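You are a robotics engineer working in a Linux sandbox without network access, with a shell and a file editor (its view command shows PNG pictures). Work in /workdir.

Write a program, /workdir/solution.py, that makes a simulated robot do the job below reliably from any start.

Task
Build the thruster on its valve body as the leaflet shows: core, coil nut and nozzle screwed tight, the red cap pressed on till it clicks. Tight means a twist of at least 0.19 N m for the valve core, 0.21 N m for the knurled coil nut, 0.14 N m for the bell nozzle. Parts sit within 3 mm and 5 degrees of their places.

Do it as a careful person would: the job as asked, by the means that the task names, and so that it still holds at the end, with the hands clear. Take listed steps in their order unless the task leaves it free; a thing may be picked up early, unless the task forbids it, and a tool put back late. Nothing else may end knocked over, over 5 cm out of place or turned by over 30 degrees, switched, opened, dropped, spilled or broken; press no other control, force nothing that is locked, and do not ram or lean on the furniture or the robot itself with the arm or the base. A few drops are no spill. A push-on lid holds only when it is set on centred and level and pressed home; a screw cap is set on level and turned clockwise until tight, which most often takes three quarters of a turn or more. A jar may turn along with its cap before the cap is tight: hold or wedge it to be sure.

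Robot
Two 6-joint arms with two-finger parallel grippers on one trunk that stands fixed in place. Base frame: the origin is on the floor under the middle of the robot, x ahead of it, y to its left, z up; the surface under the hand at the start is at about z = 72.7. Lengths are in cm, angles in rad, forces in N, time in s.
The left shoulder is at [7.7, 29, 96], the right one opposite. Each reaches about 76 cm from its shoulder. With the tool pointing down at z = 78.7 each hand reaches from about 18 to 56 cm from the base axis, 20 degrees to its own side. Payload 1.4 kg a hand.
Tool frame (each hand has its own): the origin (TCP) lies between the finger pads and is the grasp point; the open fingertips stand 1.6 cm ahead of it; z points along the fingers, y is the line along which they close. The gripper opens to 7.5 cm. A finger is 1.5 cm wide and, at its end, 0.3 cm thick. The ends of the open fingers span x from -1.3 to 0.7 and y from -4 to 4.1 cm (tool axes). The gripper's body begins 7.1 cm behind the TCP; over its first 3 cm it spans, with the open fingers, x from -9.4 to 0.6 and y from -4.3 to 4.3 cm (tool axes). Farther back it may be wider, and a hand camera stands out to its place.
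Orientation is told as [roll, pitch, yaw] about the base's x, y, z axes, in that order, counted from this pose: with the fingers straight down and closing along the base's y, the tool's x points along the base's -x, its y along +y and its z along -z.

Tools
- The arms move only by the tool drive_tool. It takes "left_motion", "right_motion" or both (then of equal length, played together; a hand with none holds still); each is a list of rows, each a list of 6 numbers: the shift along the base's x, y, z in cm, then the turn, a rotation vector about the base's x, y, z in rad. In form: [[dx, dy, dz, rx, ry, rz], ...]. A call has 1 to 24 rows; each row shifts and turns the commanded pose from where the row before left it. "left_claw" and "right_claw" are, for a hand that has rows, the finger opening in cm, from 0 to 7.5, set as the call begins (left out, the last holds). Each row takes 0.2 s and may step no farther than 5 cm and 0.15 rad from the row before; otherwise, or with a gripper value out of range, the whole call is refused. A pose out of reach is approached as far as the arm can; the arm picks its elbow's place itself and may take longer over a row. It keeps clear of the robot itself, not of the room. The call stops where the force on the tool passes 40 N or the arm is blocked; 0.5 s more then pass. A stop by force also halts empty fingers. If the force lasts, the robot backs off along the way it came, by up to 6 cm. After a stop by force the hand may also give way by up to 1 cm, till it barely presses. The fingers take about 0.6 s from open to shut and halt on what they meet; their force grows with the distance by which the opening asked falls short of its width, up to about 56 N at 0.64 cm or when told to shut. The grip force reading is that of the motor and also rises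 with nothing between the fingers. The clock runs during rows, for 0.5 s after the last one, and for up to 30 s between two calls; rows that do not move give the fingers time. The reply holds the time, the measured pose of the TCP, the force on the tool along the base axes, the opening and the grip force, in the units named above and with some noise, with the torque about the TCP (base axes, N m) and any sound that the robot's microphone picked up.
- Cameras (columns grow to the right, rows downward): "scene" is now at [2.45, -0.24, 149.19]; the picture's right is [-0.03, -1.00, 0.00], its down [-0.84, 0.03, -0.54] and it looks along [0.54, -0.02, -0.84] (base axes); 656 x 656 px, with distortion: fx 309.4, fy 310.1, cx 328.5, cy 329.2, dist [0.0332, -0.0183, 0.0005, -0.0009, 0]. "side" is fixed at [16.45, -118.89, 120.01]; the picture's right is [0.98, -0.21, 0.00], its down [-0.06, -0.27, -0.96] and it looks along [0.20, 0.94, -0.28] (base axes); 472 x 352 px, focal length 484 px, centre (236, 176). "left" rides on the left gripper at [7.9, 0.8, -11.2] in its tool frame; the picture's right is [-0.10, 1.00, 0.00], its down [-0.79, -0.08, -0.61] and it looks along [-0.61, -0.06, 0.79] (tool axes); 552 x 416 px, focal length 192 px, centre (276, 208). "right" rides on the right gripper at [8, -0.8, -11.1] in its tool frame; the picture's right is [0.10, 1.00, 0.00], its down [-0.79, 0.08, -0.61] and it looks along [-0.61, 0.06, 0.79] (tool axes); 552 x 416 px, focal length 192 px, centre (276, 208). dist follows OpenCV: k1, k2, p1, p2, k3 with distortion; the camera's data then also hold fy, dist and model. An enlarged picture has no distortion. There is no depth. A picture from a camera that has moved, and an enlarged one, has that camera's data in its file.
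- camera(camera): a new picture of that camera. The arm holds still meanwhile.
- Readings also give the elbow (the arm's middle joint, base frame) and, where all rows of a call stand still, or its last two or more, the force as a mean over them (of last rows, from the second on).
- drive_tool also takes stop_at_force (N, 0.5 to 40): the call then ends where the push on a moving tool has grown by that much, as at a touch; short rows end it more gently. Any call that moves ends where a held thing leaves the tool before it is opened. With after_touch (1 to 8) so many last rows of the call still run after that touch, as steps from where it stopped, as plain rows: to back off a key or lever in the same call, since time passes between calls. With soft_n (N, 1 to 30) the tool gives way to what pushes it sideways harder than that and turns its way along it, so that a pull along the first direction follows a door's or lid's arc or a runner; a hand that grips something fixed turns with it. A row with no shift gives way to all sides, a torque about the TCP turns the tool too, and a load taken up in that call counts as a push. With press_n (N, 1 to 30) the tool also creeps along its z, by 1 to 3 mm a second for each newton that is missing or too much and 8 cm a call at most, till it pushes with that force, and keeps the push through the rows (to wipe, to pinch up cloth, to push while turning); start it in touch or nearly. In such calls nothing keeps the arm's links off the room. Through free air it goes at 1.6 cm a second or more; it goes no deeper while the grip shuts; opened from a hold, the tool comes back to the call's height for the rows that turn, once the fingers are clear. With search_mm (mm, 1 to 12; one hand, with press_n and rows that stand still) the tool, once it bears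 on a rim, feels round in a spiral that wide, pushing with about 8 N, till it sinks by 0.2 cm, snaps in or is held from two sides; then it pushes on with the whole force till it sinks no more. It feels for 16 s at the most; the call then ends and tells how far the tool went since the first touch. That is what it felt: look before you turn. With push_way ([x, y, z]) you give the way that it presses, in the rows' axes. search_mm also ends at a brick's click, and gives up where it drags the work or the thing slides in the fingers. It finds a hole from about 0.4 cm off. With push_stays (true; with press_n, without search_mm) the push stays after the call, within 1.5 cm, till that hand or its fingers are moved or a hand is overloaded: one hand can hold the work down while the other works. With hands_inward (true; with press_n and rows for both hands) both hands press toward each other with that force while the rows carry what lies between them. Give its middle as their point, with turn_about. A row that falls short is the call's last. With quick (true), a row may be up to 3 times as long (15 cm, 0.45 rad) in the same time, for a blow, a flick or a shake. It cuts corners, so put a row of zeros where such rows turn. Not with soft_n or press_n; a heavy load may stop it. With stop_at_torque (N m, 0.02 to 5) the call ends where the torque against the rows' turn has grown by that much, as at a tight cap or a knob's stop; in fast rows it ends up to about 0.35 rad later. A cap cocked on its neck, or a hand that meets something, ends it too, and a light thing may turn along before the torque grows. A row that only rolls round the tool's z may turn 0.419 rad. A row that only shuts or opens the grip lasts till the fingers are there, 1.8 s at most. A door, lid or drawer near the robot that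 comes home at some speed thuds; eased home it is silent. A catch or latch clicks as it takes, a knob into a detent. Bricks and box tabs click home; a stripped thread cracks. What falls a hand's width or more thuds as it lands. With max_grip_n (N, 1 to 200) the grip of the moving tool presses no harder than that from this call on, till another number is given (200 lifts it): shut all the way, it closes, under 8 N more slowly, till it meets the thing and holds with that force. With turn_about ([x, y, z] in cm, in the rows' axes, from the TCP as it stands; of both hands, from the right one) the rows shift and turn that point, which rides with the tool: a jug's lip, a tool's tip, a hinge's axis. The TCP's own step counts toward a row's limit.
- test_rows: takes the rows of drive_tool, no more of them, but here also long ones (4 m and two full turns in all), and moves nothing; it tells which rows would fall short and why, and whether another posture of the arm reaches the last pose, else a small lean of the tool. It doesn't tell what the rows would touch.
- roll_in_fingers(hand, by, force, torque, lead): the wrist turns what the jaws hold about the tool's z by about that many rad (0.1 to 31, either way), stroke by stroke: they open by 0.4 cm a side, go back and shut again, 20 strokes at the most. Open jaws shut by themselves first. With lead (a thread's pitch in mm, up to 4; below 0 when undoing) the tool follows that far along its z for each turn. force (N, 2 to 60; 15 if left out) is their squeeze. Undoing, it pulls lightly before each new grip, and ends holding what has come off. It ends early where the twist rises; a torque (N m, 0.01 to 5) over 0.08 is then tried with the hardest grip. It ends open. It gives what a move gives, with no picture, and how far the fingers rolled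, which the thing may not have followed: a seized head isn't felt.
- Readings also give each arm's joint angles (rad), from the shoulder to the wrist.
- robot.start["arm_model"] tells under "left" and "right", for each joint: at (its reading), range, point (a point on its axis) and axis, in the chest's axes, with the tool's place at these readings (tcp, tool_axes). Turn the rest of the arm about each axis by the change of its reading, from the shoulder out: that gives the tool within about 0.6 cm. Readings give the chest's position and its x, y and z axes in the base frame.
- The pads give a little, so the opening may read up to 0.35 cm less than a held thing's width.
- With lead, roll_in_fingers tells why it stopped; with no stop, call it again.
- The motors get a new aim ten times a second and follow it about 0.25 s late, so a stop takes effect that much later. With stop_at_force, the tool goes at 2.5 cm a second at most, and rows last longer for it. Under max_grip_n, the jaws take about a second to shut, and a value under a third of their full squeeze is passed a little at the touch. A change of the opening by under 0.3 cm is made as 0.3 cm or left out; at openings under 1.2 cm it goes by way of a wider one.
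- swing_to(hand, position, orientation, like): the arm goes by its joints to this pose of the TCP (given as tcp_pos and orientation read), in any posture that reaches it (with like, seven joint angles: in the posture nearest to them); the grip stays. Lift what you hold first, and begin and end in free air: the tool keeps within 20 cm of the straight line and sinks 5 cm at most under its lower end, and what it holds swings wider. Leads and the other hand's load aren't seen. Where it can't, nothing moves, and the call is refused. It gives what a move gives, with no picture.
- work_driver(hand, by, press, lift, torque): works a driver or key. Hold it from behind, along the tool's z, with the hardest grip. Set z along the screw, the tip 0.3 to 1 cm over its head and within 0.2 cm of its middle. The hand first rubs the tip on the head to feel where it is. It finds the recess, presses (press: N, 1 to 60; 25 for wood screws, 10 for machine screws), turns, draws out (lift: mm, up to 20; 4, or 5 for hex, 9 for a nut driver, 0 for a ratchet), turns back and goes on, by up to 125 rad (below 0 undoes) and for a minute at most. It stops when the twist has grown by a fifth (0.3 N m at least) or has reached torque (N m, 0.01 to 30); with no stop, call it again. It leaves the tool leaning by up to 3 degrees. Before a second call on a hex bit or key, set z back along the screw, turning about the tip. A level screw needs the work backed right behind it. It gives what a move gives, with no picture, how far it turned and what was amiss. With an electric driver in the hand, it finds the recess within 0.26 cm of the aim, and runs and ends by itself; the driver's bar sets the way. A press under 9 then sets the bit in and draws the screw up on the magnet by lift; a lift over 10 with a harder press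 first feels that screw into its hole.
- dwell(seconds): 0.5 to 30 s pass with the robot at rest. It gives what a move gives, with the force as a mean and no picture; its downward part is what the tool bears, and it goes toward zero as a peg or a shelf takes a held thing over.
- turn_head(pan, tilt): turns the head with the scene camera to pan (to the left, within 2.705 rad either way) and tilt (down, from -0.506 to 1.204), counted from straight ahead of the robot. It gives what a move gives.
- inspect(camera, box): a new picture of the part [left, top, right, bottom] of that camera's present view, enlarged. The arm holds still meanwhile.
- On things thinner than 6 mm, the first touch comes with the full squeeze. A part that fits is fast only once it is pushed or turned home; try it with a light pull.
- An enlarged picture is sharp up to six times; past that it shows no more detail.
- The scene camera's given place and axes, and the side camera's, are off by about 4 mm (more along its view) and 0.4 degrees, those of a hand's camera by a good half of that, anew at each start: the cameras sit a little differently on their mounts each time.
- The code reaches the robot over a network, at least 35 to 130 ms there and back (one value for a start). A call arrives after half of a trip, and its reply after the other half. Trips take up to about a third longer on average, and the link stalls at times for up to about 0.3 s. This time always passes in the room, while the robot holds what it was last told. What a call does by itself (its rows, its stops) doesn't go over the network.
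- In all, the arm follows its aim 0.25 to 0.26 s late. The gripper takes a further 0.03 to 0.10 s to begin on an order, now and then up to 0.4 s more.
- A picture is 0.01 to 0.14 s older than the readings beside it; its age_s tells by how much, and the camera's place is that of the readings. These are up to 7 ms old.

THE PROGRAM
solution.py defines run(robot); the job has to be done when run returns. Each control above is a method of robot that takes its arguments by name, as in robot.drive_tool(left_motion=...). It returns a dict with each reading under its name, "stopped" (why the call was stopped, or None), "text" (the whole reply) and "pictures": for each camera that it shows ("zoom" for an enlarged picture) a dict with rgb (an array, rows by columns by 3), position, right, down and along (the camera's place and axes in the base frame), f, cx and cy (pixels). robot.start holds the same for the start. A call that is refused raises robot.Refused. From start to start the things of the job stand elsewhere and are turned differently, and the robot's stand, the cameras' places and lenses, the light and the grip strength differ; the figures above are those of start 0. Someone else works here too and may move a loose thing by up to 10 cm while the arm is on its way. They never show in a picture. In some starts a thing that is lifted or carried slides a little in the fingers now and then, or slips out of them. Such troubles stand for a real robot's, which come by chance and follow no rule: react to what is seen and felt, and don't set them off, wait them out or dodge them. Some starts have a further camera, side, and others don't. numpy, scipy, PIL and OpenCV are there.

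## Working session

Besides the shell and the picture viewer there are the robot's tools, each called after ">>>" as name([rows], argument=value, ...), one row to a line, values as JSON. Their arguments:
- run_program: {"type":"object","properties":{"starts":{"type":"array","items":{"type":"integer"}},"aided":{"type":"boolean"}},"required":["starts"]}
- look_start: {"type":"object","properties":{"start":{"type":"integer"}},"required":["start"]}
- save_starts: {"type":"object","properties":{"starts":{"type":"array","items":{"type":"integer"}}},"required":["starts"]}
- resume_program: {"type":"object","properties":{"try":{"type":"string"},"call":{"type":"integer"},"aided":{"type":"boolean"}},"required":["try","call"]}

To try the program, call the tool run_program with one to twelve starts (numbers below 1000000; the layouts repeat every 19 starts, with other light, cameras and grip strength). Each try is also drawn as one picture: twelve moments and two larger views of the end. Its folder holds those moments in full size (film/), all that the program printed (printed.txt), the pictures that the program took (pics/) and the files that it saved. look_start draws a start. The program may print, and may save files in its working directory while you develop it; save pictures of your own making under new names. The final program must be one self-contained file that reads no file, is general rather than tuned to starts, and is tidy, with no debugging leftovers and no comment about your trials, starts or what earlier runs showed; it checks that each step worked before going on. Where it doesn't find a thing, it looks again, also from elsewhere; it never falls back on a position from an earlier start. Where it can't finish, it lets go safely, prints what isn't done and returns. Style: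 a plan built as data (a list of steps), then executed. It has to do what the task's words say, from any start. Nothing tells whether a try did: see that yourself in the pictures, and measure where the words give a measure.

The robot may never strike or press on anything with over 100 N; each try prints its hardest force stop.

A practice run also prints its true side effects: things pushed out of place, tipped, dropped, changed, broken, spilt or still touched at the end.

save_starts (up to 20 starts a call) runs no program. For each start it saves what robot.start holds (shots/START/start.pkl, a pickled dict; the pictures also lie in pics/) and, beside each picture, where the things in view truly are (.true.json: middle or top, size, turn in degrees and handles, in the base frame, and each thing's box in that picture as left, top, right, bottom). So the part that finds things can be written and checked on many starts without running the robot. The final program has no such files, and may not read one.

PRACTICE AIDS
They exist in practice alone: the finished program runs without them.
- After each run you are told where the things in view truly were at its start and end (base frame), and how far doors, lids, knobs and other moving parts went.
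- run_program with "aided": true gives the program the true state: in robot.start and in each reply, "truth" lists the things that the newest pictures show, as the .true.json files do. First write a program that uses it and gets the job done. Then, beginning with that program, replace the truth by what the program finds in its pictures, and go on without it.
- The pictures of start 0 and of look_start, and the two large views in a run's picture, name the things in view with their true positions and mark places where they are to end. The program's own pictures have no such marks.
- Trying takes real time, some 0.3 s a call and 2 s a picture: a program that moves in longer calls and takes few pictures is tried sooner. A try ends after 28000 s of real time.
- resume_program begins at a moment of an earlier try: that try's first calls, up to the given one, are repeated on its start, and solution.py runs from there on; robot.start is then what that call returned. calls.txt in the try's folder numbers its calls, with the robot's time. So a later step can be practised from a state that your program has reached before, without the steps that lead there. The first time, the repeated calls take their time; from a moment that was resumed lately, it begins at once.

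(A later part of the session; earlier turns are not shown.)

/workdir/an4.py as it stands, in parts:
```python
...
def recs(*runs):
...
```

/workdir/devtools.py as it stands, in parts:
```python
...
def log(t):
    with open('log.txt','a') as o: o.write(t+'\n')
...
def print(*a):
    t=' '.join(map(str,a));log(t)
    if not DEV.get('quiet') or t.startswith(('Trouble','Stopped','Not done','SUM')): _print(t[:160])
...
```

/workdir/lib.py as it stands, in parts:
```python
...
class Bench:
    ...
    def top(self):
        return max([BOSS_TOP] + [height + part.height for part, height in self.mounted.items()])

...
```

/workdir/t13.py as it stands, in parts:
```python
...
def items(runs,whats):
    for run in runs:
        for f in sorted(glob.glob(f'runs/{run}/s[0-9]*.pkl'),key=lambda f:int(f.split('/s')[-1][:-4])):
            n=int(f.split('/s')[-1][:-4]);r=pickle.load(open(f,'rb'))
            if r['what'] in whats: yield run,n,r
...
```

View /workdir/v/a.png

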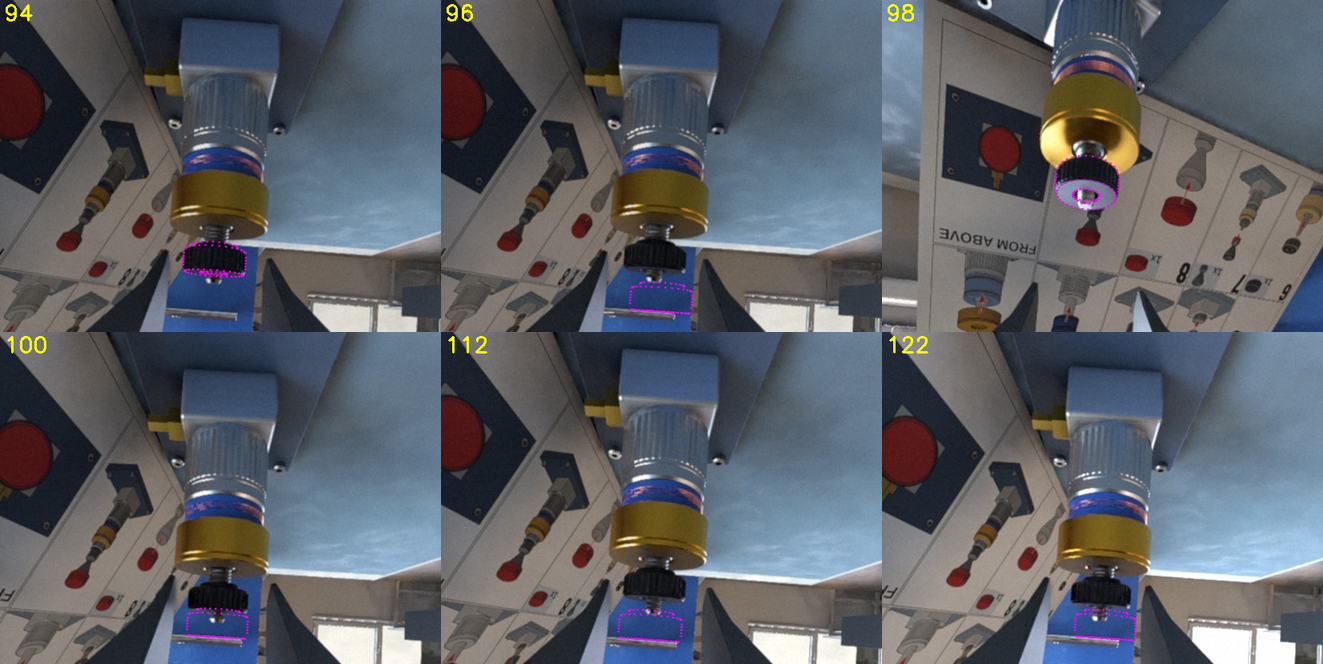

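```bash
cd /workdir; for s in 35 36 37; do echo == $s; grep -v "^  [0-9]" runs/033_start$s/log.txt | grep "grasp\|wriggle\|seated\|stroke \|Trouble\|press\|SOUND\|STOP\|off after\|settled" | cut -c1-110; done; grep -h "back" runs/033_*/log.txt | wc -l; grep -h "stroke " runs/033_*/log.txt | wc -l
```

```text
== 35
37@57 grasp filter right 0.34 
54@80 settled [0.02 -0.01 4.84]
60@84 seated [0.23 0.04 -0.10] T [52.0, -6.0, 77.4] y-151.0 t1
67@91 grasp valve core right 10.64 via
83@122 grasp valve core right 4.09 
100@149 settled [0.01 0.00 6.37]
108@154 seated [-0.01 0.01 -0.05] T [52.0, -6.0, 81.1] y-136.0 t0
181@304 stroke -0.08 4.14 134.00 0.36 [-0.21 0.01 -0.19] T [52.0, -6.0, 80.7] y-130.0 t0
188@315 stroke -0.13 4.12 19.14 0.70 [-0.08 0.31 0.02] T [52.0, -6.0, 80.7] y-137.0 t0
196@326 grasp coil right 0.51 
214@350 settled [-0.03 0.02 12.73]
228@360 seated [-0.08 -0.02 0.06] T [52.0, -6.0, 80.9] y-62.0 t2
235@369 grasp shield right 1.55 
252@390 settled [0.03 0.01 12.87]
264@399 seated [0.13 -0.03 -0.05] T [52.0, -6.1, 81.6] y-136.0 t2
271@407 grasp coil nut right 1.36 
289@428 settled [0.10 -0.07 12.84]
296@432 seated [0.08 0.02 0.00] T [52.0, -6.0, 84.3] y-91.0 t0
414@701 stroke 0.03 2.85 57.43 0.28 [-0.12 -0.02 -0.17] T [52.0, -6.0, 83.2] y-102.0 t0
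416@703 stroke 0.03 2.79 76.57 0.59 [-0.21 -0.04 -0.34] T [52.0, -6.0, 83.2] y-111.0 t0
422@712 stroke -0.00 2.81 19.14 0.61 [-0.16 0.00 -0.21] T [52.0, -6.0, 83.2] y-113.0 t0
430@723 grasp nozzle left 1.66 
450@752 settled [-0.04 0.01 12.69]
455@754 seated [0.19 0.00 0.03] T [52.0, -6.0, 87.2] y-156.0 t0
529@913 stroke 0.02 3.67 124.00 0.26 [0.10 -0.12 -0.06] T [52.0, -6.0, 86.9] y-150.0 t0
536@924 stroke -0.03 3.57 20.67 0.62 [0.15 0.14 -0.06] T [52.0, -6.0, 86.9] y-156.0 t0
542@932 stroke -0.03 3.59 20.67 0.59 [0.13 0.16 -0.13] T [52.0, -6.0, 86.9] y-156.0 t0
550@941 grasp cap right 2.86 
565@960 settled [-0.09 -0.01 17.35]
569@967 wriggle 0.20 16.63 [-0.16 0.33 15.96] T [51.9, -6.1, 89.7] y143.0 t2
573@968 seated [0.29 0.05 -0.01] T [52.0, -6.0, 89.5] y142.0 t2
574@970 press 6 [-0.08 0.02 -0.17] [1.30 0.00 11.40] None
   SOUND 575 snap
575@971 press 9 [-0.13 -0.00 -0.30] [0.70 -0.70 13.10] snap
== 36
37@56 grasp filter right 0.40 
54@77 settled [0.07 -0.04 4.97]
58@85 wriggle 0.20 4.30 [-0.18 0.07 3.37] T [52.0, 4.0, 77.5] y62.0 t1
62@86 seated [0.02 0.02 -0.05] T [52.0, 4.0, 77.4] y62.0 t0
69@94 grasp valve core right 10.79 via
86@125 grasp valve core right 3.84 
105@151 settled [-0.03 0.02 6.26]
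111@160 wriggle 0.20 4.46 [-0.17 -0.01 3.93] T [52.0, 4.0, 81.1] y-100.0 t0
115@161 seated [0.04 0.01 -0.09] T [52.0, 4.0, 81.1] y-100.0 t0
189@323 stroke 0.01 4.13 76.57 0.31 [-0.06 0.05 -0.29] T [52.0, 4.0, 80.7] y-90.0 t0
191@325 stroke 0.01 4.10 95.71 0.74 [-0.07 0.11 -0.33] T [52.0, 4.0, 80.7] y-101.0 t0
197@334 stroke -0.02 4.13 19.14 0.66 [0.40 0.09 0.05] T [52.0, 4.0, 80.7] y-101.0 t0
204@344 grasp coil left 0.49 
221@366 settled [-0.01 0.01 12.82]
235@377 seated [-0.04 0.03 0.02] T [52.0, 4.0, 80.9] y-46.0 t2
243@388 grasp shield right 1.06 
259@409 settled [0.01 -0.00 12.78]
271@418 seated [0.10 -0.04 -0.07] T [52.0, 3.9, 81.6] y41.0 t2
278@426 grasp coil nut left 0.89 
296@449 settled [0.02 0.05 12.90]
303@453 seated [0.04 0.02 0.02] T [52.0, 4.0, 84.3] y58.0 t0
426@736 stroke 0.02 2.86 76.57 0.21 [0.01 -0.04 -0.36] T [52.0, 4.0, 83.2] y54.0 t0
428@738 stroke 0.02 2.81 95.71 0.29 [-0.08 0.06 -0.34] T [52.0, 4.0, 83.2] y48.0 t0
430@740 stroke 0.02 2.86 114.86 0.56 [-0.07 0.18 -0.31] T [52.0, 4.0, 83.2] y36.0 t0
436@750 stroke -0.03 2.81 19.14 0.48 [0.13 0.02 -0.06] T [52.0, 4.0, 83.2] y35.0 t0
443@759 grasp nozzle left 7.10 
462@786 settled [-0.02 0.01 12.89]
467@788 seated [0.04 -0.02 0.06] T [52.0, 4.0, 87.2] y163.0 t0
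532@936 stroke 0.01 3.62 38.29 0.30 [0.01 -0.00 0.04] T [52.0, 4.0, 86.9] y167.0 t0
538@945 stroke -0.01 3.65 19.14 0.73 [0.17 0.05 -0.16] T [52.0, 4.0, 86.9] y163.0 t0
545@953 grasp cap left 1.47 
563@977 settled [0.04 -0.01 17.37]
567@983 wriggle 0.20 16.62 [0.20 0.01 16.13] T [52.0, 4.0, 89.6] y-122.0 t2
571@984 seated [0.37 0.00 -0.00] T [52.1, 4.0, 89.5] y-122.0 t1
572@986 press 6 [-0.06 -0.01 -0.21] [-1.60 -1.10 10.50] None
   SOUND 573 snap
573@988 press 9 [-0.12 0.02 -0.42] [-2.30 1.10 13.00] snap
== 37
38@60 grasp filter right 0.36 
55@84 settled [-0.04 0.02 5.18]
61@87 seated [-0.10 0.01 -0.02] T [52.0, -1.0, 77.4] y96.0 t1
68@95 grasp valve core right 4.99 
87@126 settled [0.00 -0.01 6.31]
95@131 seated [-0.02 0.02 -0.05] T [52.0, -1.0, 81.1] y-120.0 t0
173@296 stroke -0.11 4.14 124.00 0.39 [0.16 -0.29 -0.10] T [52.0, -1.0, 80.7] y-119.0 t0
182@312 stroke -0.12 4.06 20.67 0.40 [0.19 0.67 -0.04] T [52.0, -1.0, 80.7] y-120.0 t0
190@324 grasp coil right 0.53 
205@344 settled [-0.04 -0.03 13.05]
215@357 wriggle 0.20 8.56 [-0.24 0.15 7.99] T [52.0, -1.1, 82.2] y129.0 t3
219@364 wriggle 0.20 7.28 [-0.29 0.25 6.96] T [52.0, -1.1, 81.1] y129.0 t2
223@366 seated [-0.08 0.01 0.10] T [52.0, -1.1, 80.9] y128.0 t2
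230@375 grasp shield left 1.56 
247@399 settled [-0.02 0.02 12.78]
259@408 seated [0.12 0.01 -0.04] T [52.1, -1.0, 81.6] y6.0 t2
267@419 grasp coil nut left 0.99 
285@446 settled [-0.03 -0.00 12.89]
288@452 wriggle 0.20 12.67 [-0.11 0.14 12.16] T [51.8, -0.9, 85.3] y115.0 t2
291@457 wriggle 0.20 12.02 [-0.13 0.18 11.64] T [51.9, -0.8, 84.8] y115.0 t2
295@464 wriggle 0.20 11.21 [-0.03 0.04 10.94] T [52.0, -1.0, 84.3] y113.0 t0
299@465 seated [-0.01 0.00 0.04] T [52.0, -1.0, 84.3] y113.0 t0
433@785 stroke -0.02 2.80 20.67 0.23 [0.16 0.14 -0.17] T [52.0, -1.0, 83.2] y110.0 t0
435@787 stroke -0.02 2.80 41.33 0.57 [0.10 0.04 -0.23] T [52.0, -1.0, 83.2] y93.0 t0
441@796 stroke -0.01 2.83 20.67 0.62 [-0.18 -0.03 -0.26] T [52.0, -1.0, 83.2] y89.0 t0
449@806 grasp nozzle left 8.06 via
467@839 grasp nozzle right 0.89 
485@863 settled [-0.03 0.03 12.83]
490@865 seated [0.01 0.01 0.11] T [52.0, -1.0, 87.2] y-131.0 t0
557@1020 stroke 0.03 3.64 57.00 0.28 [0.05 -0.19 -0.16] T [52.0, -1.0, 86.9] y-128.0 t0
559@1022 stroke 0.03 3.67 76.00 0.33 [0.01 -0.25 -0.20] T [52.0, -1.0, 86.9] y-131.0 t0
566@1033 stroke 0.00 3.67 38.00 0.71 [0.42 0.29 0.00] T [52.0, -1.0, 86.9] y-131.0 t0
573@1041 grasp cap left 2.49 
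587@1062 settled [-0.03 0.01 17.24]
593@1065 seated [0.29 -0.01 0.01] T [52.1, -1.1, 89.5] y174.0 t1
   SOUND 594 snap
594@1067 press 6 [-0.12 0.08 -0.29] [0.20 0.60 11.60] snap
162
302
```

```bash
cd /workdir; export OMP_NUM_THREADS=1 OPENBLAS_NUM_THREADS=1; cat > an15.py <<'E'
from an4 import *
import re
np.set_printoptions(precision=2)
for run in sorted(sum((glob.glob('runs/'+a) for a in sys.argv[1:]),[])):
    idle={};top={}
    for l in open(run+'/log.txt'):
        m=re.match(r'\s*\d+@\d+ stroke (\S+) (\S+) (\S+) (\S+)',l)
        if m:
            k='core' if float(m[2])>3.9 else 'nozzle' if float(m[2])>3.2 else 'nut'
            (idle if float(m[1])>0.07 else top).setdefault(k,[]).append(float(m[4]))
    g={s:max([r[s+'_grasp_force'] for n,k,r,l in recs(run[5:])]) for s in('left','right')}
    print(run[5:],g,' '.join('%s idle %.2f max %.2f top %s'%(k,np.median(v),max(v),np.array(sorted(top.get(k,[0]))[-2:])) for k,v in idle.items()))
E
python an15.py '031_*' '033_*'
```

```text
031_start31 {'left': 53.9, 'right': 53.0} core idle 0.07 max 0.33 top [0.67 0.68] nut idle 0.06 max 0.11 top [0.66 0.67] nozzle idle 0.06 max 0.09 top [0.93 1.00]
031_start32 {'left': 52.6, 'right': 52.8} core idle 0.10 max 0.13 top [1.01 1.06] nut idle 0.06 max 0.10 top [0.56 0.57] nozzle idle 0.09 max 0.12 top [0.78 0.79]
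031_start33 {'left': 34.6, 'right': 59.8} core idle 0.06 max 0.12 top [0.86 1.03] nut idle 0.07 max 0.10 top [0.61 0.77] nozzle idle 0.05 max 0.09 top [0.74 0.94]
031_start34 {'left': 51.7, 'right': 51.4} core idle 0.08 max 0.12 top [0.81 0.84] nut idle 0.08 max 0.12 top [0.66 0.73] nozzle idle 0.08 max 0.12 top [0.53 0.83]
033_start35 {'left': 57.5, 'right': 57.6} core idle 0.09 max 0.12 top [0.36 0.70] nut idle 0.07 max 0.11 top [0.59 0.61] nozzle idle 0.06 max 0.12 top [0.59 0.62]
033_start36 {'left': 50.6, 'right': 50.6} core idle 0.08 max 0.12 top [0.66 0.74] nut idle 0.06 max 0.10 top [0.48 0.56] nozzle idle 0.07 max 0.09 top [0.30 0.73]
033_start37 {'left': 55.5, 'right': 55.9} core idle 0.08 max 0.09 top [0.39 0.40] nut idle 0.08 max 0.11 top [0.57 0.62] nozzle idle 0.05 max 0.13 top [0.33 0.71]
033_start38 {'left': 29.1, 'right': 56.9} core idle 0.08 max 0.14 top [0.36 1.10] nut idle 0.08 max 0.11 top [0]
```

```bash
cd /workdir && ls && wc -l src/p* && cat mk.sh edit.py
```

```text
an10.py
an11.py
an12.py
an13.py
an14.py
an15.py
an2.py
an3.py
an4.py
an5.py
an6.py
an7.py
an8.py
an9.py
c1.py
c2.py
c3.py
devtools.py
dv.py
e1.py
e10.py
e11.py
e12.py
e13.py
e14.py
e15.py
e2.py
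e3.py
e4.py
e5.py
e6.py
e7.py
e8.py
e9.py
edit.py
explib.py
fit0.py
kin.py
lib.py
mk.sh
mont.py
pics
runs
shots
solution.py
src
src_ctx3
src_ctx4
src_ctx5
start0
sv.py
t1.py
t10.py
t11.py
t12.py
t13.py
t14.py
t15.py
t16.py
t17.py
t18.py
t19.py
t2.py
t2b.py
t3.py
t4.py
t5.py
t6.py
t7.py
t8.py
t9.py
v
  136 src/p1_geometry.py
  297 src/p2_vision.py
  241 src/p3_arm.py
  230 src/p4_bench.py
  146 src/p5_planner.py
  534 src/p6_work.py
   36 src/p7_plan.py
 1620 total
#!/bin/sh
cd /workdir; cat src/p* > lib.py; cat lib.py devtools.py $1 > solution.py; python -c "import ast;ast.parse(open('solution.py').read())"
def sub(f,a,b,n=1):
    s=open(f).read(); assert s.count(a)>=1,(f,a); assert n is None or s.count(a)==n,(f,a,s.count(a)); open(f,'w').write(s.replace(a,b))
def span(f,a,b,new):
    s=open(f).read();i=s.index(a);j=s.index(b,i) if b else len(s);open(f,'w').write(s[:i]+new+s[j:])
P1,P2,P3,P4,P5,P6,P7=sorted(__import__('glob').glob('src/p*'))
```

```bash
cd /workdir && cat src/p6_work.py
```

```text
# ------------------------------------------------------------------ the work

BODY_VIEWS = ((0.0, 0.15), (-0.6, 0.55), (0.6, 0.6), (0.0, 0.8), (-0.3, 0.4), (0.3, 0.4), (0.0, 0.5))
TABLE_VIEWS = (((36, 26), -0.4, ((40, -15), (72, 25))), ((28, 28), 0.6, ((20, 25), (65, 62))))
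NO_PUSH = np.zeros(6)
AIMS_OFF = (0.0, 0.0, 0.25, -0.25)
WRIGGLES = (0.2, 0.35, 0.5)
PRESSES = (6, 9, 12, 14, 16, 18, 20, 22, 24)
RUN_UP, SHORT_TURN = 3 * DEG, 21 * DEG
ARM_DRAG = 0.14


def pushing_down(force):
    return np.r_[-force * Z, 0, 0, 0]


def clockwise(start, tool):
    """How far the tool has turned clockwise from a start pose."""
    return (heading(start[:3, 1]) - heading(tool[:3, 1]) + 1) % (2 * np.pi) - 1


@dataclass
class Stroke:
    """A way to turn a part on the stack: the hand's lean, its first azimuth and how far it sweeps from there."""
    cost: float
    arm: Arm
    lean: float
    first: float
    sweep: float

    @property
    def midway(self):
        return attitude(self.first - self.sweep / 2, self.lean)


class Worker:
    """Moves the parts with the two arms, one at a time.

    held is the part's pose in the tool's frame while it is carried, and source the pose that it was taken from.
    stack is the valve body's pose as the working hand last saw it, and height is where the part is on it.
    """

    def __init__(self, robot):
        self.bench = Bench(robot)
        self.arms = [Arm(robot, side) for side in ("left", "right")]
        self.part = self.held = self.source = self.stack = self.height = None

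    # -------------------------------------------------------------- getting about

    def travel(self, target, speed=4.0):
        arm = self.arm
        balls = hand_balls(max(arm.gap, arm.claw))
        if self.held is not None:
            balls = np.vstack([balls, self.part.balls(self.held)])
        arm.follow(arm.paced(Space(self.bench, arm).route(target, balls), speed))
        if arm.stopped:
            raise Trouble("the arm was stopped on its way: " + str(arm.stopped))
        if stride(arm.tool, target)[0] > 1.0:
            note('off after travel', twist(arm.tool, target))
            arm.go_straight(target)

    @staticmethod
    def parking(arm):
        return pose(attitude(0.9 * arm.sign, 0.2), (22, 50 * arm.sign, 100))

    def park(self):
        if np.linalg.norm(self.arm.tool[:3, 3] - self.parking(self.arm)[:3, 3]) > 4:
            self.travel(self.parking(self.arm), 4.6)

    def get_ready(self):
        """Clears the head's view, finds everything on the bench and lets each hand get its bearings."""
        for arm in self.arms:
            arm.follow(arm.paced(np.linspace(arm.joints, arm.joints_for(self.parking(arm)), 20), 4.6))
            arm.see_fingers()
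        self.bench.find_fixtures()
        self.bench.survey()
        for self.arm in self.arms:
            self.calibrate()
            self.park()
        self.arms = [arm for arm in self.arms if len(arm.sightings) > 1]
        if not self.arms:
            raise Trouble("the hands' cameras do not make out the valve body")

    def body_views(self):
        """Yields tool poses from which the hand's camera has the valve body in view."""
        arm, bench = self.arm, self.bench
        middle = apply(bench.body, 2 * Z)
        sights = arm.lens[:3, 3] + np.outer(range(21, 37, 3), unit(arm.lens[:3, 2] + (0.12, 0, 0.1)))
        for aside, lean in BODY_VIEWS:
            axes = attitude(heading(middle - arm.base) + aside * arm.sign, lean)
            views = np.array([pose(axes, np.maximum(middle - axes @ sight, (-99, -99, TABLE + BOSS_TOP + 5)))
                              for sight in sights])
            costs = Space(bench, arm).cost(views, OPEN, (0,)) + 0.3 * np.arange(len(views))
            if np.isfinite(costs.min()):
                yield views[costs.argmin()]

    def calibrate(self):
        """Looks at the valve body from several sides to learn where the hand truly is."""
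        arm, bench = self.arm, self.bench
        middle = apply(bench.body, 2 * Z)
        for view in self.body_views():
            if len(arm.sightings) == 4:
                return
            self.travel(view)
            arm.see_fingers()
            guesses = [turned(bench.body, arm.camera[:3, :3] @ np.array(turn) * 4 * DEG, middle)
                       for turn in itertools.product((-1, 0, 1), (-1, 0, 1), (-2, -1, 0, 1, 2))]
            picture = arm.look(middle, 8.5 if arm.sightings else 11)
            leeway = Leeway(arm.camera[:3, 2], 3.5, 1.5, 4 * DEG, 4 * DEG)
            match = picture.locate(BODY, guesses, leeway, arm.hides, tries=6)
            match = max((picture.refine(BODY, Match(where, 0.0), leeway, arm.hides) for where in (match.pose, bench.body)),
                        key=lambda m: m.quality)
            note('calib', arm.side, match.quality, twist(bench.body, match.pose) / (1, 1, 1, DEG, DEG, DEG), show=(picture, bench.stack, match.pose))
            if match.quality > 0.5:
                arm.learn(bench.body, inverse(arm.camera) @ match.pose)

    # -------------------------------------------------------------- fetching

    def find(self):
        """Looks for the part with the head and, failing that, with each hand."""
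        bench = self.bench
        self.park()
        bench.survey()
        note('survey', [bench.scores[p].quality for p in PARTS if p not in bench.mounted])
        for arm, (place, azimuth, area) in itertools.product(self.arms, TABLE_VIEWS):
            if self.part in bench.loose:
                return
            self.arm, mirror = arm, np.array([1, arm.sign, 1])
            self.travel(pose(attitude(azimuth * arm.sign, 0.0), np.r_[place, 98] * mirror))
            bench.search([MatView(arm.look(corners(*area) * mirror, 0))], {})
            self.park()
        if self.part not in bench.loose:
            raise Trouble("the %s is not to be seen" % self.part.name)

    def fetch(self):
        """Ends with the part in a hand that can mount it."""
        for _ in range(4):
            self.find()
            grasp = choose_grasp(self.bench, self.arms, self.part)
            note('grasp', self.part.name, grasp.arm.side, grasp.cost, 'via' if grasp.lay is not None else '')
            self.arm = grasp.arm
            self.pick_up(grasp.axes)
            if grasp.lay is None:
                return
            self.lay_down(grasp.lay)
        raise Trouble("there is no good hold on the " + self.part.name)

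    def pick_up(self, axes):
        arm, part = self.arm, self.part
        surveyed = self.bench.loose[part]
        arm.claw = part.opening
        self.travel(shifted(part.hand(surveyed, axes), HOVER * Z))
        picture = arm.look(apply(surveyed, part.shape.hull()), 2.5)
        turns = range(-10, 11, 5) if abs(surveyed[2, 2]) < 0.9 else [0]
        match = picture.locate(part.shape, [turned(surveyed, turn * DEG * Z, part.middle(surveyed)) for turn in turns],
                               Leeway(Z, 1.5, 0.3, 1.5 * DEG, 5 * DEG), arm.hides)
        match = picture.refine(part.shape, match, Leeway(Z, 0, 0, 1 * DEG, 1 * DEG), arm.hides)
        note('hover', match.quality, match.pose[:3, 3] - surveyed[:3, 3], show=(picture, part.shape, match.pose))
        if match.quality < 0.38:
            raise Trouble("the %s is no longer where it was" % part.name)
        if len(turns) > 1:
            axes = rot((heading(match.pose[:3, 2]) - heading(surveyed[:3, 2])) * Z) @ axes
        self.source = self.bench.loose.pop(part)
        self.take(match.pose, axes, 3.5)

    def come_down(self, target):
        """Brings the open fingers down on either side of the part."""
        arm = self.arm
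        above, near = (shifted(target, height * Z) for height in (arm.tool[2, 3] - target[2, 3] - 1.0, 1.0))
        arm.follow(arm.paced(np.vstack([arm.line(arm.tool, above), arm.line(above, near)]), 1.5))
        arm.go_straight(target, 1.0)
        note('down', twist(target, arm.tool)[:3], mute=True)
        if arm.tool[2, 3] > target[2, 3] + 0.8:
            raise Trouble("the fingers do not get round the " + self.part.name)
        arm.settle(target, GRASP_POINT, (0.1, 0.1, 0.1), 2)
        note('at part', twist(arm.tool, target)[:3], mute=True)

    def take(self, where, axes, lift):
        """Comes down on the part, grips it and lifts it."""
        arm, part = self.arm, self.part
        self.come_down(part.hand(where, axes))
        arm.grip(0.0, part.squeeze)
        self.held = inverse(arm.tool) @ where
        self.held[1, 3] -= part.middle(self.held)[1]
        self.check_gap()
        arm.load = part.weight
        arm.go_straight(shifted(arm.tool, lift * Z))
        self.check_hold()

    def check_gap(self):
        if self.arm.gap < self.part.width - 0.7:
            self.held, self.arm.load = None, 0.0
            raise Trouble("the %s is not in the hand" % self.part.name)

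    def check_hold(self):
        """Measures how the part sits in the fingers: as before, unless the picture clearly shows that it slid."""
        arm, part = self.arm, self.part
        self.check_gap()
        where, across = arm.tool @ self.held, arm.tool[:3, 1]
        picture = arm.look(apply(where, part.shape.hull()), 0.9)
        same = picture.locate(part.shape, [where], Leeway(across, 0.08, 0.1, 1.0 * DEG, 0.7 * DEG), arm.hides)
        tipped = [turned(where, turn * DEG * across, part.middle(where)) for turn in range(-24, 25, 4)]
        slid = picture.locate(part.shape, tipped, Leeway(across, 1.0, 0.1, 1.0 * DEG, 4 * DEG), arm.hides)
        match = slid if slid.quality > same.quality + 0.05 else same
        match = picture.refine(part.shape, match, Leeway(Z, 0, 0, 0.7 * DEG, 0.7 * DEG), arm.hides)
        note('hold', arm.gap, [same.quality, slid.quality, match.quality], part.middle(inverse(arm.tool) @ match.pose), np.linalg.norm(turn_onto(self.held[:3, 2], (inverse(arm.tool) @ match.pose)[:3, 2])) / DEG, show=(picture, part.shape, match.pose))
        if match.quality < 0.3:
            raise Trouble("the %s sits badly in the hand" % part.name)
        self.held = inverse(arm.tool) @ match.pose

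    def tool_for(self, where, azimuth):
        """The tool's pose that puts the held part at a pose, turned about its own axis by an azimuth."""
        return where @ pose(rot((azimuth + np.pi / 2 - heading(self.held[1])) * Z)) @ inverse(self.held)

    def lay_down(self, where):
        arm, part = self.arm, self.part
        azimuths = AZIMUTHS if abs(where[2, 2]) > 0.9 else (0, 180)
        poses = np.array([self.tool_for(where, azimuth * DEG) for azimuth in azimuths])
        costs = np.minimum(Space(self.bench, arm).cost(poses, part.opening), 1e3)
        target = poses[np.argmin(costs + 0.1 * np.array([stride(arm.tool, there)[1] for there in poses]))]
        self.travel(shifted(target, 3.5 * Z))
        arm.go_straight(shifted(target, Z), 1.5)
        arm.go_straight(shifted(target, -0.3 * Z), 1.0, push=NO_PUSH)
        self.let_go(HOVER)
        self.bench.loose[part] = where

    def let_go(self, lift):
        arm = self.arm
        if arm.gap > 0.8:
            arm.grip(self.part.opening)
        self.held, arm.load = None, 0.0
        arm.go_straight(shifted(arm.tool, lift * Z))

    # -------------------------------------------------------------- setting a part on the stack

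    def workable(self, poses, lifts=(0,)):
        return Space(self.bench, self.arm).cost(np.array(poses), self.part.opening, lifts, at_stack=True)

    def see_stack(self, where):
        """Finds the stack in a new picture, in which the part is at about this pose and hides some of it."""
        arm, bench, back = self.arm, self.bench, inverse(where)
        top = bench.top if self.held is not None else max(bench.top, self.part.seat + self.part.height)
        picture = arm.look(apply(self.stack, [2.5 * Z, (top - 2) * Z]), 4.5)
        sight = unit(apply(self.stack, bench.top / 2 * Z) - arm.camera[:3, 3])
        match = picture.locate(bench.stack, [self.stack], Leeway(sight, 0.7, 0.25, 0.4 * DEG, 0.4 * DEG),
                               lambda points: arm.hides(points) | self.part.shape.contains(apply(back, points)))
        note('stack', match.quality, twist(self.stack, match.pose) / (1, 1, 1, DEG, DEG, DEG), show=(picture, bench.stack, match.pose), mute=self.held is None)
        if match.quality > 0.4:
            self.stack = match.pose
        return picture

    def see_mounted(self):
        """Finds the part on the stack, clear of the fingers, and tells whether it is there."""
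        part, bench = self.part, self.bench
        picture, stack = self.see_stack(raised(self.stack, self.height)), bench.stack
        back = inverse(self.stack)
        guesses = [raised(self.stack, height) for height in np.arange(part.seat, bench.top + 0.2, 0.2)]
        match = picture.locate(part.shape, guesses, Leeway(self.stack[:3, 2], 0.08, 0.15, 1.5 * DEG, 1.0),
                               lambda points: self.arm.hides(points) | stack.contains(apply(back, points)))
        note('mounted', match.quality, (back @ match.pose)[:3, 3] - part.seat * Z, show=(picture, part.shape, match.pose), mute=self.arm.tool[2, 3] < TABLE + part.seat + part.hold + 3)
        if match.quality > 0.4:
            self.height = (back @ match.pose)[2, 3]
        return match.quality > 0.4

    def foot(self):
        """Where the held part's foot is, counted from the valve body."""
        return apply(inverse(self.stack) @ self.arm.tool, self.held[:3, 3])

    def foot_to(self, point):
        """The tool's pose that shifts the held part's foot to a point, counted from the valve body."""
        tool = self.arm.tool_at(self.arm.goal)
        return shifted(tool, apply(self.stack, point) - apply(tool, self.held[:3, 3]))

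    def look_down_stack(self):
        self.check_hold()
        self.see_stack(self.arm.tool @ self.held)

    def aim_foot(self, point, azimuth, tries):
        """Takes the held part's foot a short way to a point, counted from the valve body, and sets it upright."""
        target = self.tool_for(self.stack @ pose(place=point), azimuth)
        self.arm.settle(target, self.held[:3, 3], (0.05, 0.05, 0.15), tries)

    def set_on(self):
        """Brings the held part over the stack and lets it down as far as it goes by itself."""
        arm, part, bench = self.arm, self.part, self.bench
        entry, self.stack = bench.top + 0.4, bench.body
        costs = self.workable([self.tool_for(raised(bench.body, part.perch), azimuth * DEG) for azimuth in AZIMUTHS],
                              (0, entry + 2 - part.perch))
        if part.thread:
            costs = np.mean([np.roll(np.minimum(costs, 40), steps) for steps in range(9)], axis=0) + costs
        if np.isinf(costs.min()):
            raise Trouble("the %s cannot be mounted as it is held" % part.name)
        azimuth = AZIMUTHS[costs.argmin()] * DEG
        note('offer', azimuth / DEG, costs.min())
        self.travel(self.tool_for(shifted(bench.body, (entry + 2) * Z), azimuth))
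        self.height = entry
        for off in AIMS_OFF:
            self.look_down_stack()
            aside = off * np.array([np.cos(azimuth), np.sin(azimuth), 0])
            aside = aside + DEV.get('miss', lambda a: 0)(azimuth)  # dev
            for gap in (1.4, 0.9, 0.45):
                self.aim_foot(aside + (entry + gap) * Z, azimuth, 1)
            self.see_stack(arm.tool @ self.held)
            self.aim_foot(aside + entry * Z, azimuth, 3)
            note('settled', rot(-azimuth * Z) @ self.foot())
            if self.lower(aside):
                note('seated', rot(-azimuth * Z) @ self.foot() - part.perch * Z, truth=(self, part))
                return
            arm.go_straight(shifted(arm.tool, (entry + 2 - self.foot()[2]) * Z))
        raise Trouble("the %s does not go onto its place" % part.name)

    def lower(self, aside):
        """Lets the part down by short steps, wriggling it where it catches. Tells whether it got to the end."""
        arm, end = self.arm, self.part.perch
        level, wriggles = self.foot()[2], iter(WRIGGLES)
        while True:
            level = max(level - 0.6, end - 0.25)
            path = arm.line(arm.tool_at(arm.goal), self.foot_to(aside + level * Z))
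            arm.follow(arm.paced(path, 0.5), pushing_down(0.5))
            self.check_gap()
            note('lower', level, self.foot(), arm.reply[arm.side + '_ft_force'], mute=True)
            if level < end and self.foot()[2] < end + 0.3:
                self.look_down_stack()
                if self.foot()[2] < end + 0.3:
                    self.height = end
                    return True
            if self.foot()[2] > level + 0.3:
                radius, level = next(wriggles, None), self.foot()[2]
                if radius is None:
                    return False
                self.wriggle(aside + (level - 0.3) * Z, radius)
                note('wriggle', radius, level, self.foot(), truth=(self, self.part))
                if self.foot()[2] < level - 0.25:
                    aside, wriggles = self.foot() * (1, 1, 0), iter(WRIGGLES)
                level = min(level, self.foot()[2])

    def wriggle(self, centre, radius):
        """Rubs the part round a point with a light push, so that it finds its way in."""
        angles = np.linspace(0, 4 * np.pi, 21)[1:]
        radii = radius * np.minimum(np.minimum(angles, angles[-1] - angles) / 2, 1)
        poses = [self.foot_to(centre + r * np.array([np.cos(a), np.sin(a), 0])) for r, a in zip(radii, angles)]
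        self.arm.follow(self.arm.joints_for(poses), pushing_down(2.0))

    # -------------------------------------------------------------- fastening

    def best_stroke(self, arm):
        """How an arm can best turn the part clockwise."""
        poses = self.part.hand(raised(self.stack, self.part.seat), ATTITUDES)
        costs = np.minimum(Space(self.bench, arm).cost(poses, self.part.opening, (0,), at_stack=True), 1e3)
        costs += np.where((LEANS >= 35) & (LEANS <= 60), ((LEANS - 40) / 20) ** 2, 1e3)[:, None]
        strokes = []
        for steps in range(4, 15):
            worst = np.max([np.roll(costs, step, 1) for step in range(steps + 1)], axis=0)
            row, column = np.unravel_index(worst.argmin(), worst.shape)
            strokes.append(Stroke(worst.min() + 80 / steps, arm, LEANS[row] * DEG, AZIMUTHS[column] * DEG, 10 * steps * DEG))
        return min(strokes, key=lambda stroke: stroke.cost)

    def change_hands(self):
        """Leaves the part on the stack to the other arm if that one reaches it much better."""
        stroke = min(map(self.best_stroke, self.arms), key=lambda stroke: stroke.cost - 1.0 * (stroke.arm is self.arm))
        note('strokes', stroke.arm.side, stroke.cost, stroke.lean / DEG, stroke.first / DEG, stroke.sweep / DEG)
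        if stroke.arm is not self.arm:
            self.leave_stack()
            self.park()
            self.arm, self.stack = stroke.arm, self.bench.body
            if not self.hover_over_stack(stroke.midway):
                raise Trouble("the %s is not seen on the stack" % self.part.name)
            self.come_down(self.grasp_on_stack(stroke.midway))
        return stroke

    def grasp_on_stack(self, axes):
        return self.part.hand(raised(self.stack, self.height), axes)

    def turn(self, start, angle, force):
        """Turns the hand clockwise about the stack's axis, on to an angle past a start pose."""
        arm = self.arm
        angles = np.linspace(clockwise(start, arm.tool_at(arm.goal)), angle, 30)
        path = arm.joints_for([turned(start, -share * Z, self.stack[:3, 3]) for share in angles])
        arm.follow(arm.paced(path, 4.2), pushing_down(force))
        self.check_gap()
        if arm.stopped:
            raise Trouble("the arm was stopped while turning: " + str(arm.stopped))

    def swing_back(self, start):
        """Swings the open fingers round the part to a start pose. They come in the same way each time,
        so that the joints' friction is the same too."""
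        arm, axis = self.arm, self.stack[:3, 3]
        behind = clockwise(start, arm.tool)
        here, far = turned(arm.tool, behind * Z, axis), max(behind, 20 * DEG)
        midway = (far - behind) / (2 * far - behind)
        marks = ((behind, 0.0), (far, midway), (-RUN_UP, 1.0), (0.0, 1.0))
        legs = [[turned(between(here, start, share), -angle * Z, axis) for angle, share in np.linspace(a, b, 20)]
                for a, b in zip(marks, marks[1:]) if a != b]
        arm.follow(np.vstack([arm.paced(arm.joints_for(leg), 4.2) for leg in legs]))

    def regrip(self, axes, squeeze):
        """Opens the fingers, swings them back round the mounted part and takes hold of it again."""
        arm, part = self.arm, self.part
        arm.grip(part.opening)
        self.held = None
        for allowed in (1.0, 1.2, 1.4, 1.6):
            self.swing_back(self.grasp_on_stack(axes))
            self.see_mounted()
            if self.height > part.perch + 0.35:
                raise Trouble("the %s is not down on its place" % part.name)
            note('back', self.off_part(), mute=True)
            if np.abs(self.off_part() / (0.35, 0.35, part.slack)).max() < allowed:
                arm.grip(0.0, squeeze)
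                if abs(arm.gap - part.width + 0.15) > 0.45:
                    break
                return self.grasp_on_stack(axes)
        raise Trouble("the fingers do not close round the " + part.name)

    def off_part(self):
        """How far the fingers' pads are from where they should hold the mounted part."""
        return apply(self.arm.tool, self.part.pad) - self.part.middle(raised(self.stack, self.height))

    def stroke(self, start, sweep, torque):
        """Turns the part on by a sweep, near its seat a short way at a time. Tells whether it bore the torque.
        The stroke is cut short if the fingers begin to roll off the part."""
        near = self.height < self.part.seat + 0.14
        for angle in np.linspace(0, sweep, 2 + near * int(sweep / SHORT_TURN - 0.3))[1:]:
            self.turn(start, angle, 1.0)
            note('stroke', self.height - self.part.seat, self.arm.gap, angle / DEG, self.arm.torque, self.off_part(), truth=(self, self.part), mute=self.arm.torque < 0.2)
            if self.arm.torque > torque + ARM_DRAG:
                return True
            if np.linalg.norm(self.off_part()) > 0.75:
                break
        return False

    def screw(self, torque):
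        """Turns the part onto its thread, and on in strokes until it has borne the torque from two grips."""
        arm, part = self.arm, self.part
        if self.held is not None:
            start = arm.tool_at(arm.goal)
            costs = self.workable([turned(start, -angle * DEG * Z, self.stack[:3, 3]) for angle in range(0, 121, 5)])
            self.turn(start, max(np.argmax(np.r_[costs, np.inf] > 6) - 1, 3) * 5 * DEG, 3.0)
        stroke = self.change_hands()
        sweep, proofs = stroke.sweep - 2 * RUN_UP, 0
        for _ in range(int(8 * np.pi * (part.thread + 0.3) / 0.6 / sweep) + 6):
            start = self.regrip(attitude(stroke.first - RUN_UP, stroke.lean), HARDEST)
            proofs += self.stroke(start, sweep, torque)
            if proofs == 2:
                return
        raise Trouble("the %s does not come tight" % part.name)

    def press(self):
        """Pushes the part down harder and harder until it clicks."""
        if self.held is None:
            self.regrip(self.change_hands().midway, self.part.squeeze)
        arm, part = self.arm, self.part
        self.held, start = None, arm.tool
        for force in PRESSES:
            arm.follow([arm.goal] * 3, pushing_down(force))
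            note('press', force, twist(start, arm.tool)[:3], arm.reply[arm.side + '_ft_force'], arm.heard)
            clicked = "snap" in arm.heard or "click" in arm.heard
            if clicked or arm.stopped or arm.tool[2, 3] < start[2, 3] - 1.2:
                break
        arm.follow([arm.joints] * 3, NO_PUSH)
        if not clicked:
            raise Trouble("the %s has not clicked" % part.name)

    # -------------------------------------------------------------- whole steps

    def leave_stack(self):
        """Opens the fingers and lifts them over the top of the stack."""
        top = max(self.bench.top, self.height + self.part.height)
        self.let_go(max(TABLE + top + 2.5 - apply(self.arm.tool, GRASP_POINT)[2], 0.5))

    def hover_over_stack(self, axes):
        """Brings the open hand over the stack and tells whether the part is on it."""
        self.arm.claw = self.part.opening
        self.travel(self.part.hand(raised(self.stack, self.bench.top + self.part.height - self.part.hold + 3), axes))
        return self.see_mounted()

    def go_on_from_stack(self):
        """After trouble at the stack: finds the part there and takes it again if it is not down on its place."""
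        part, axes = self.part, self.best_stroke(self.arm).midway
        if not self.hover_over_stack(axes):
            self.height = None
        elif self.height > part.seat + max(part.thread + 0.3, 0.22):
            self.take(raised(self.stack, self.height), axes, self.bench.top + 2.4 - self.height)
            self.set_on()
        else:
            self.come_down(self.grasp_on_stack(axes))

    def attempt(self, step):
        if self.height is not None:
            self.go_on_from_stack()
        if self.height is None:
            self.fetch()
            self.set_on()
        if step.fasten:
            step.fasten(self)
        self.leave_stack()
        if not self.see_mounted() or abs(self.height - self.part.seat) > 0.22:
            raise Trouble("the %s is not seen on its place" % self.part.name)

    def free_hand(self):
        """Leaves the hand empty and in free air. A part that it still carries goes back to the table."""
        arm = self.arm
        if self.held is not None and arm.gap > 0.8:
            if self.height is not None:
                arm.go_straight(shifted(arm.tool, max(self.bench.top + 2 - self.foot()[2], 0.5) * Z))
            self.height = None
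            self.lay_down(self.source)
        elif self.height is not None:
            self.leave_stack()
        else:
            self.let_go(max(TABLE + 7 - arm.tool[2, 3], 0.5))

    def carry_out(self, step):
        """Tries a step until it is seen to be done."""
        self.part, self.height = step.part, None
        for _ in range(ATTEMPTS):
            try:
                self.attempt(step)
            except Trouble as trouble:
                print("Trouble:", trouble)
                self.free_hand()
            else:
                self.bench.mounted[step.part] = step.part.seat
                return
        raise Trouble("no attempt has worked")

    def withdraw(self):
        """Takes the working hand away, empty."""
        if self.held is not None:
            self.let_go(HOVER)
        if self.bench.left_edge is not None:
            self.park()
```

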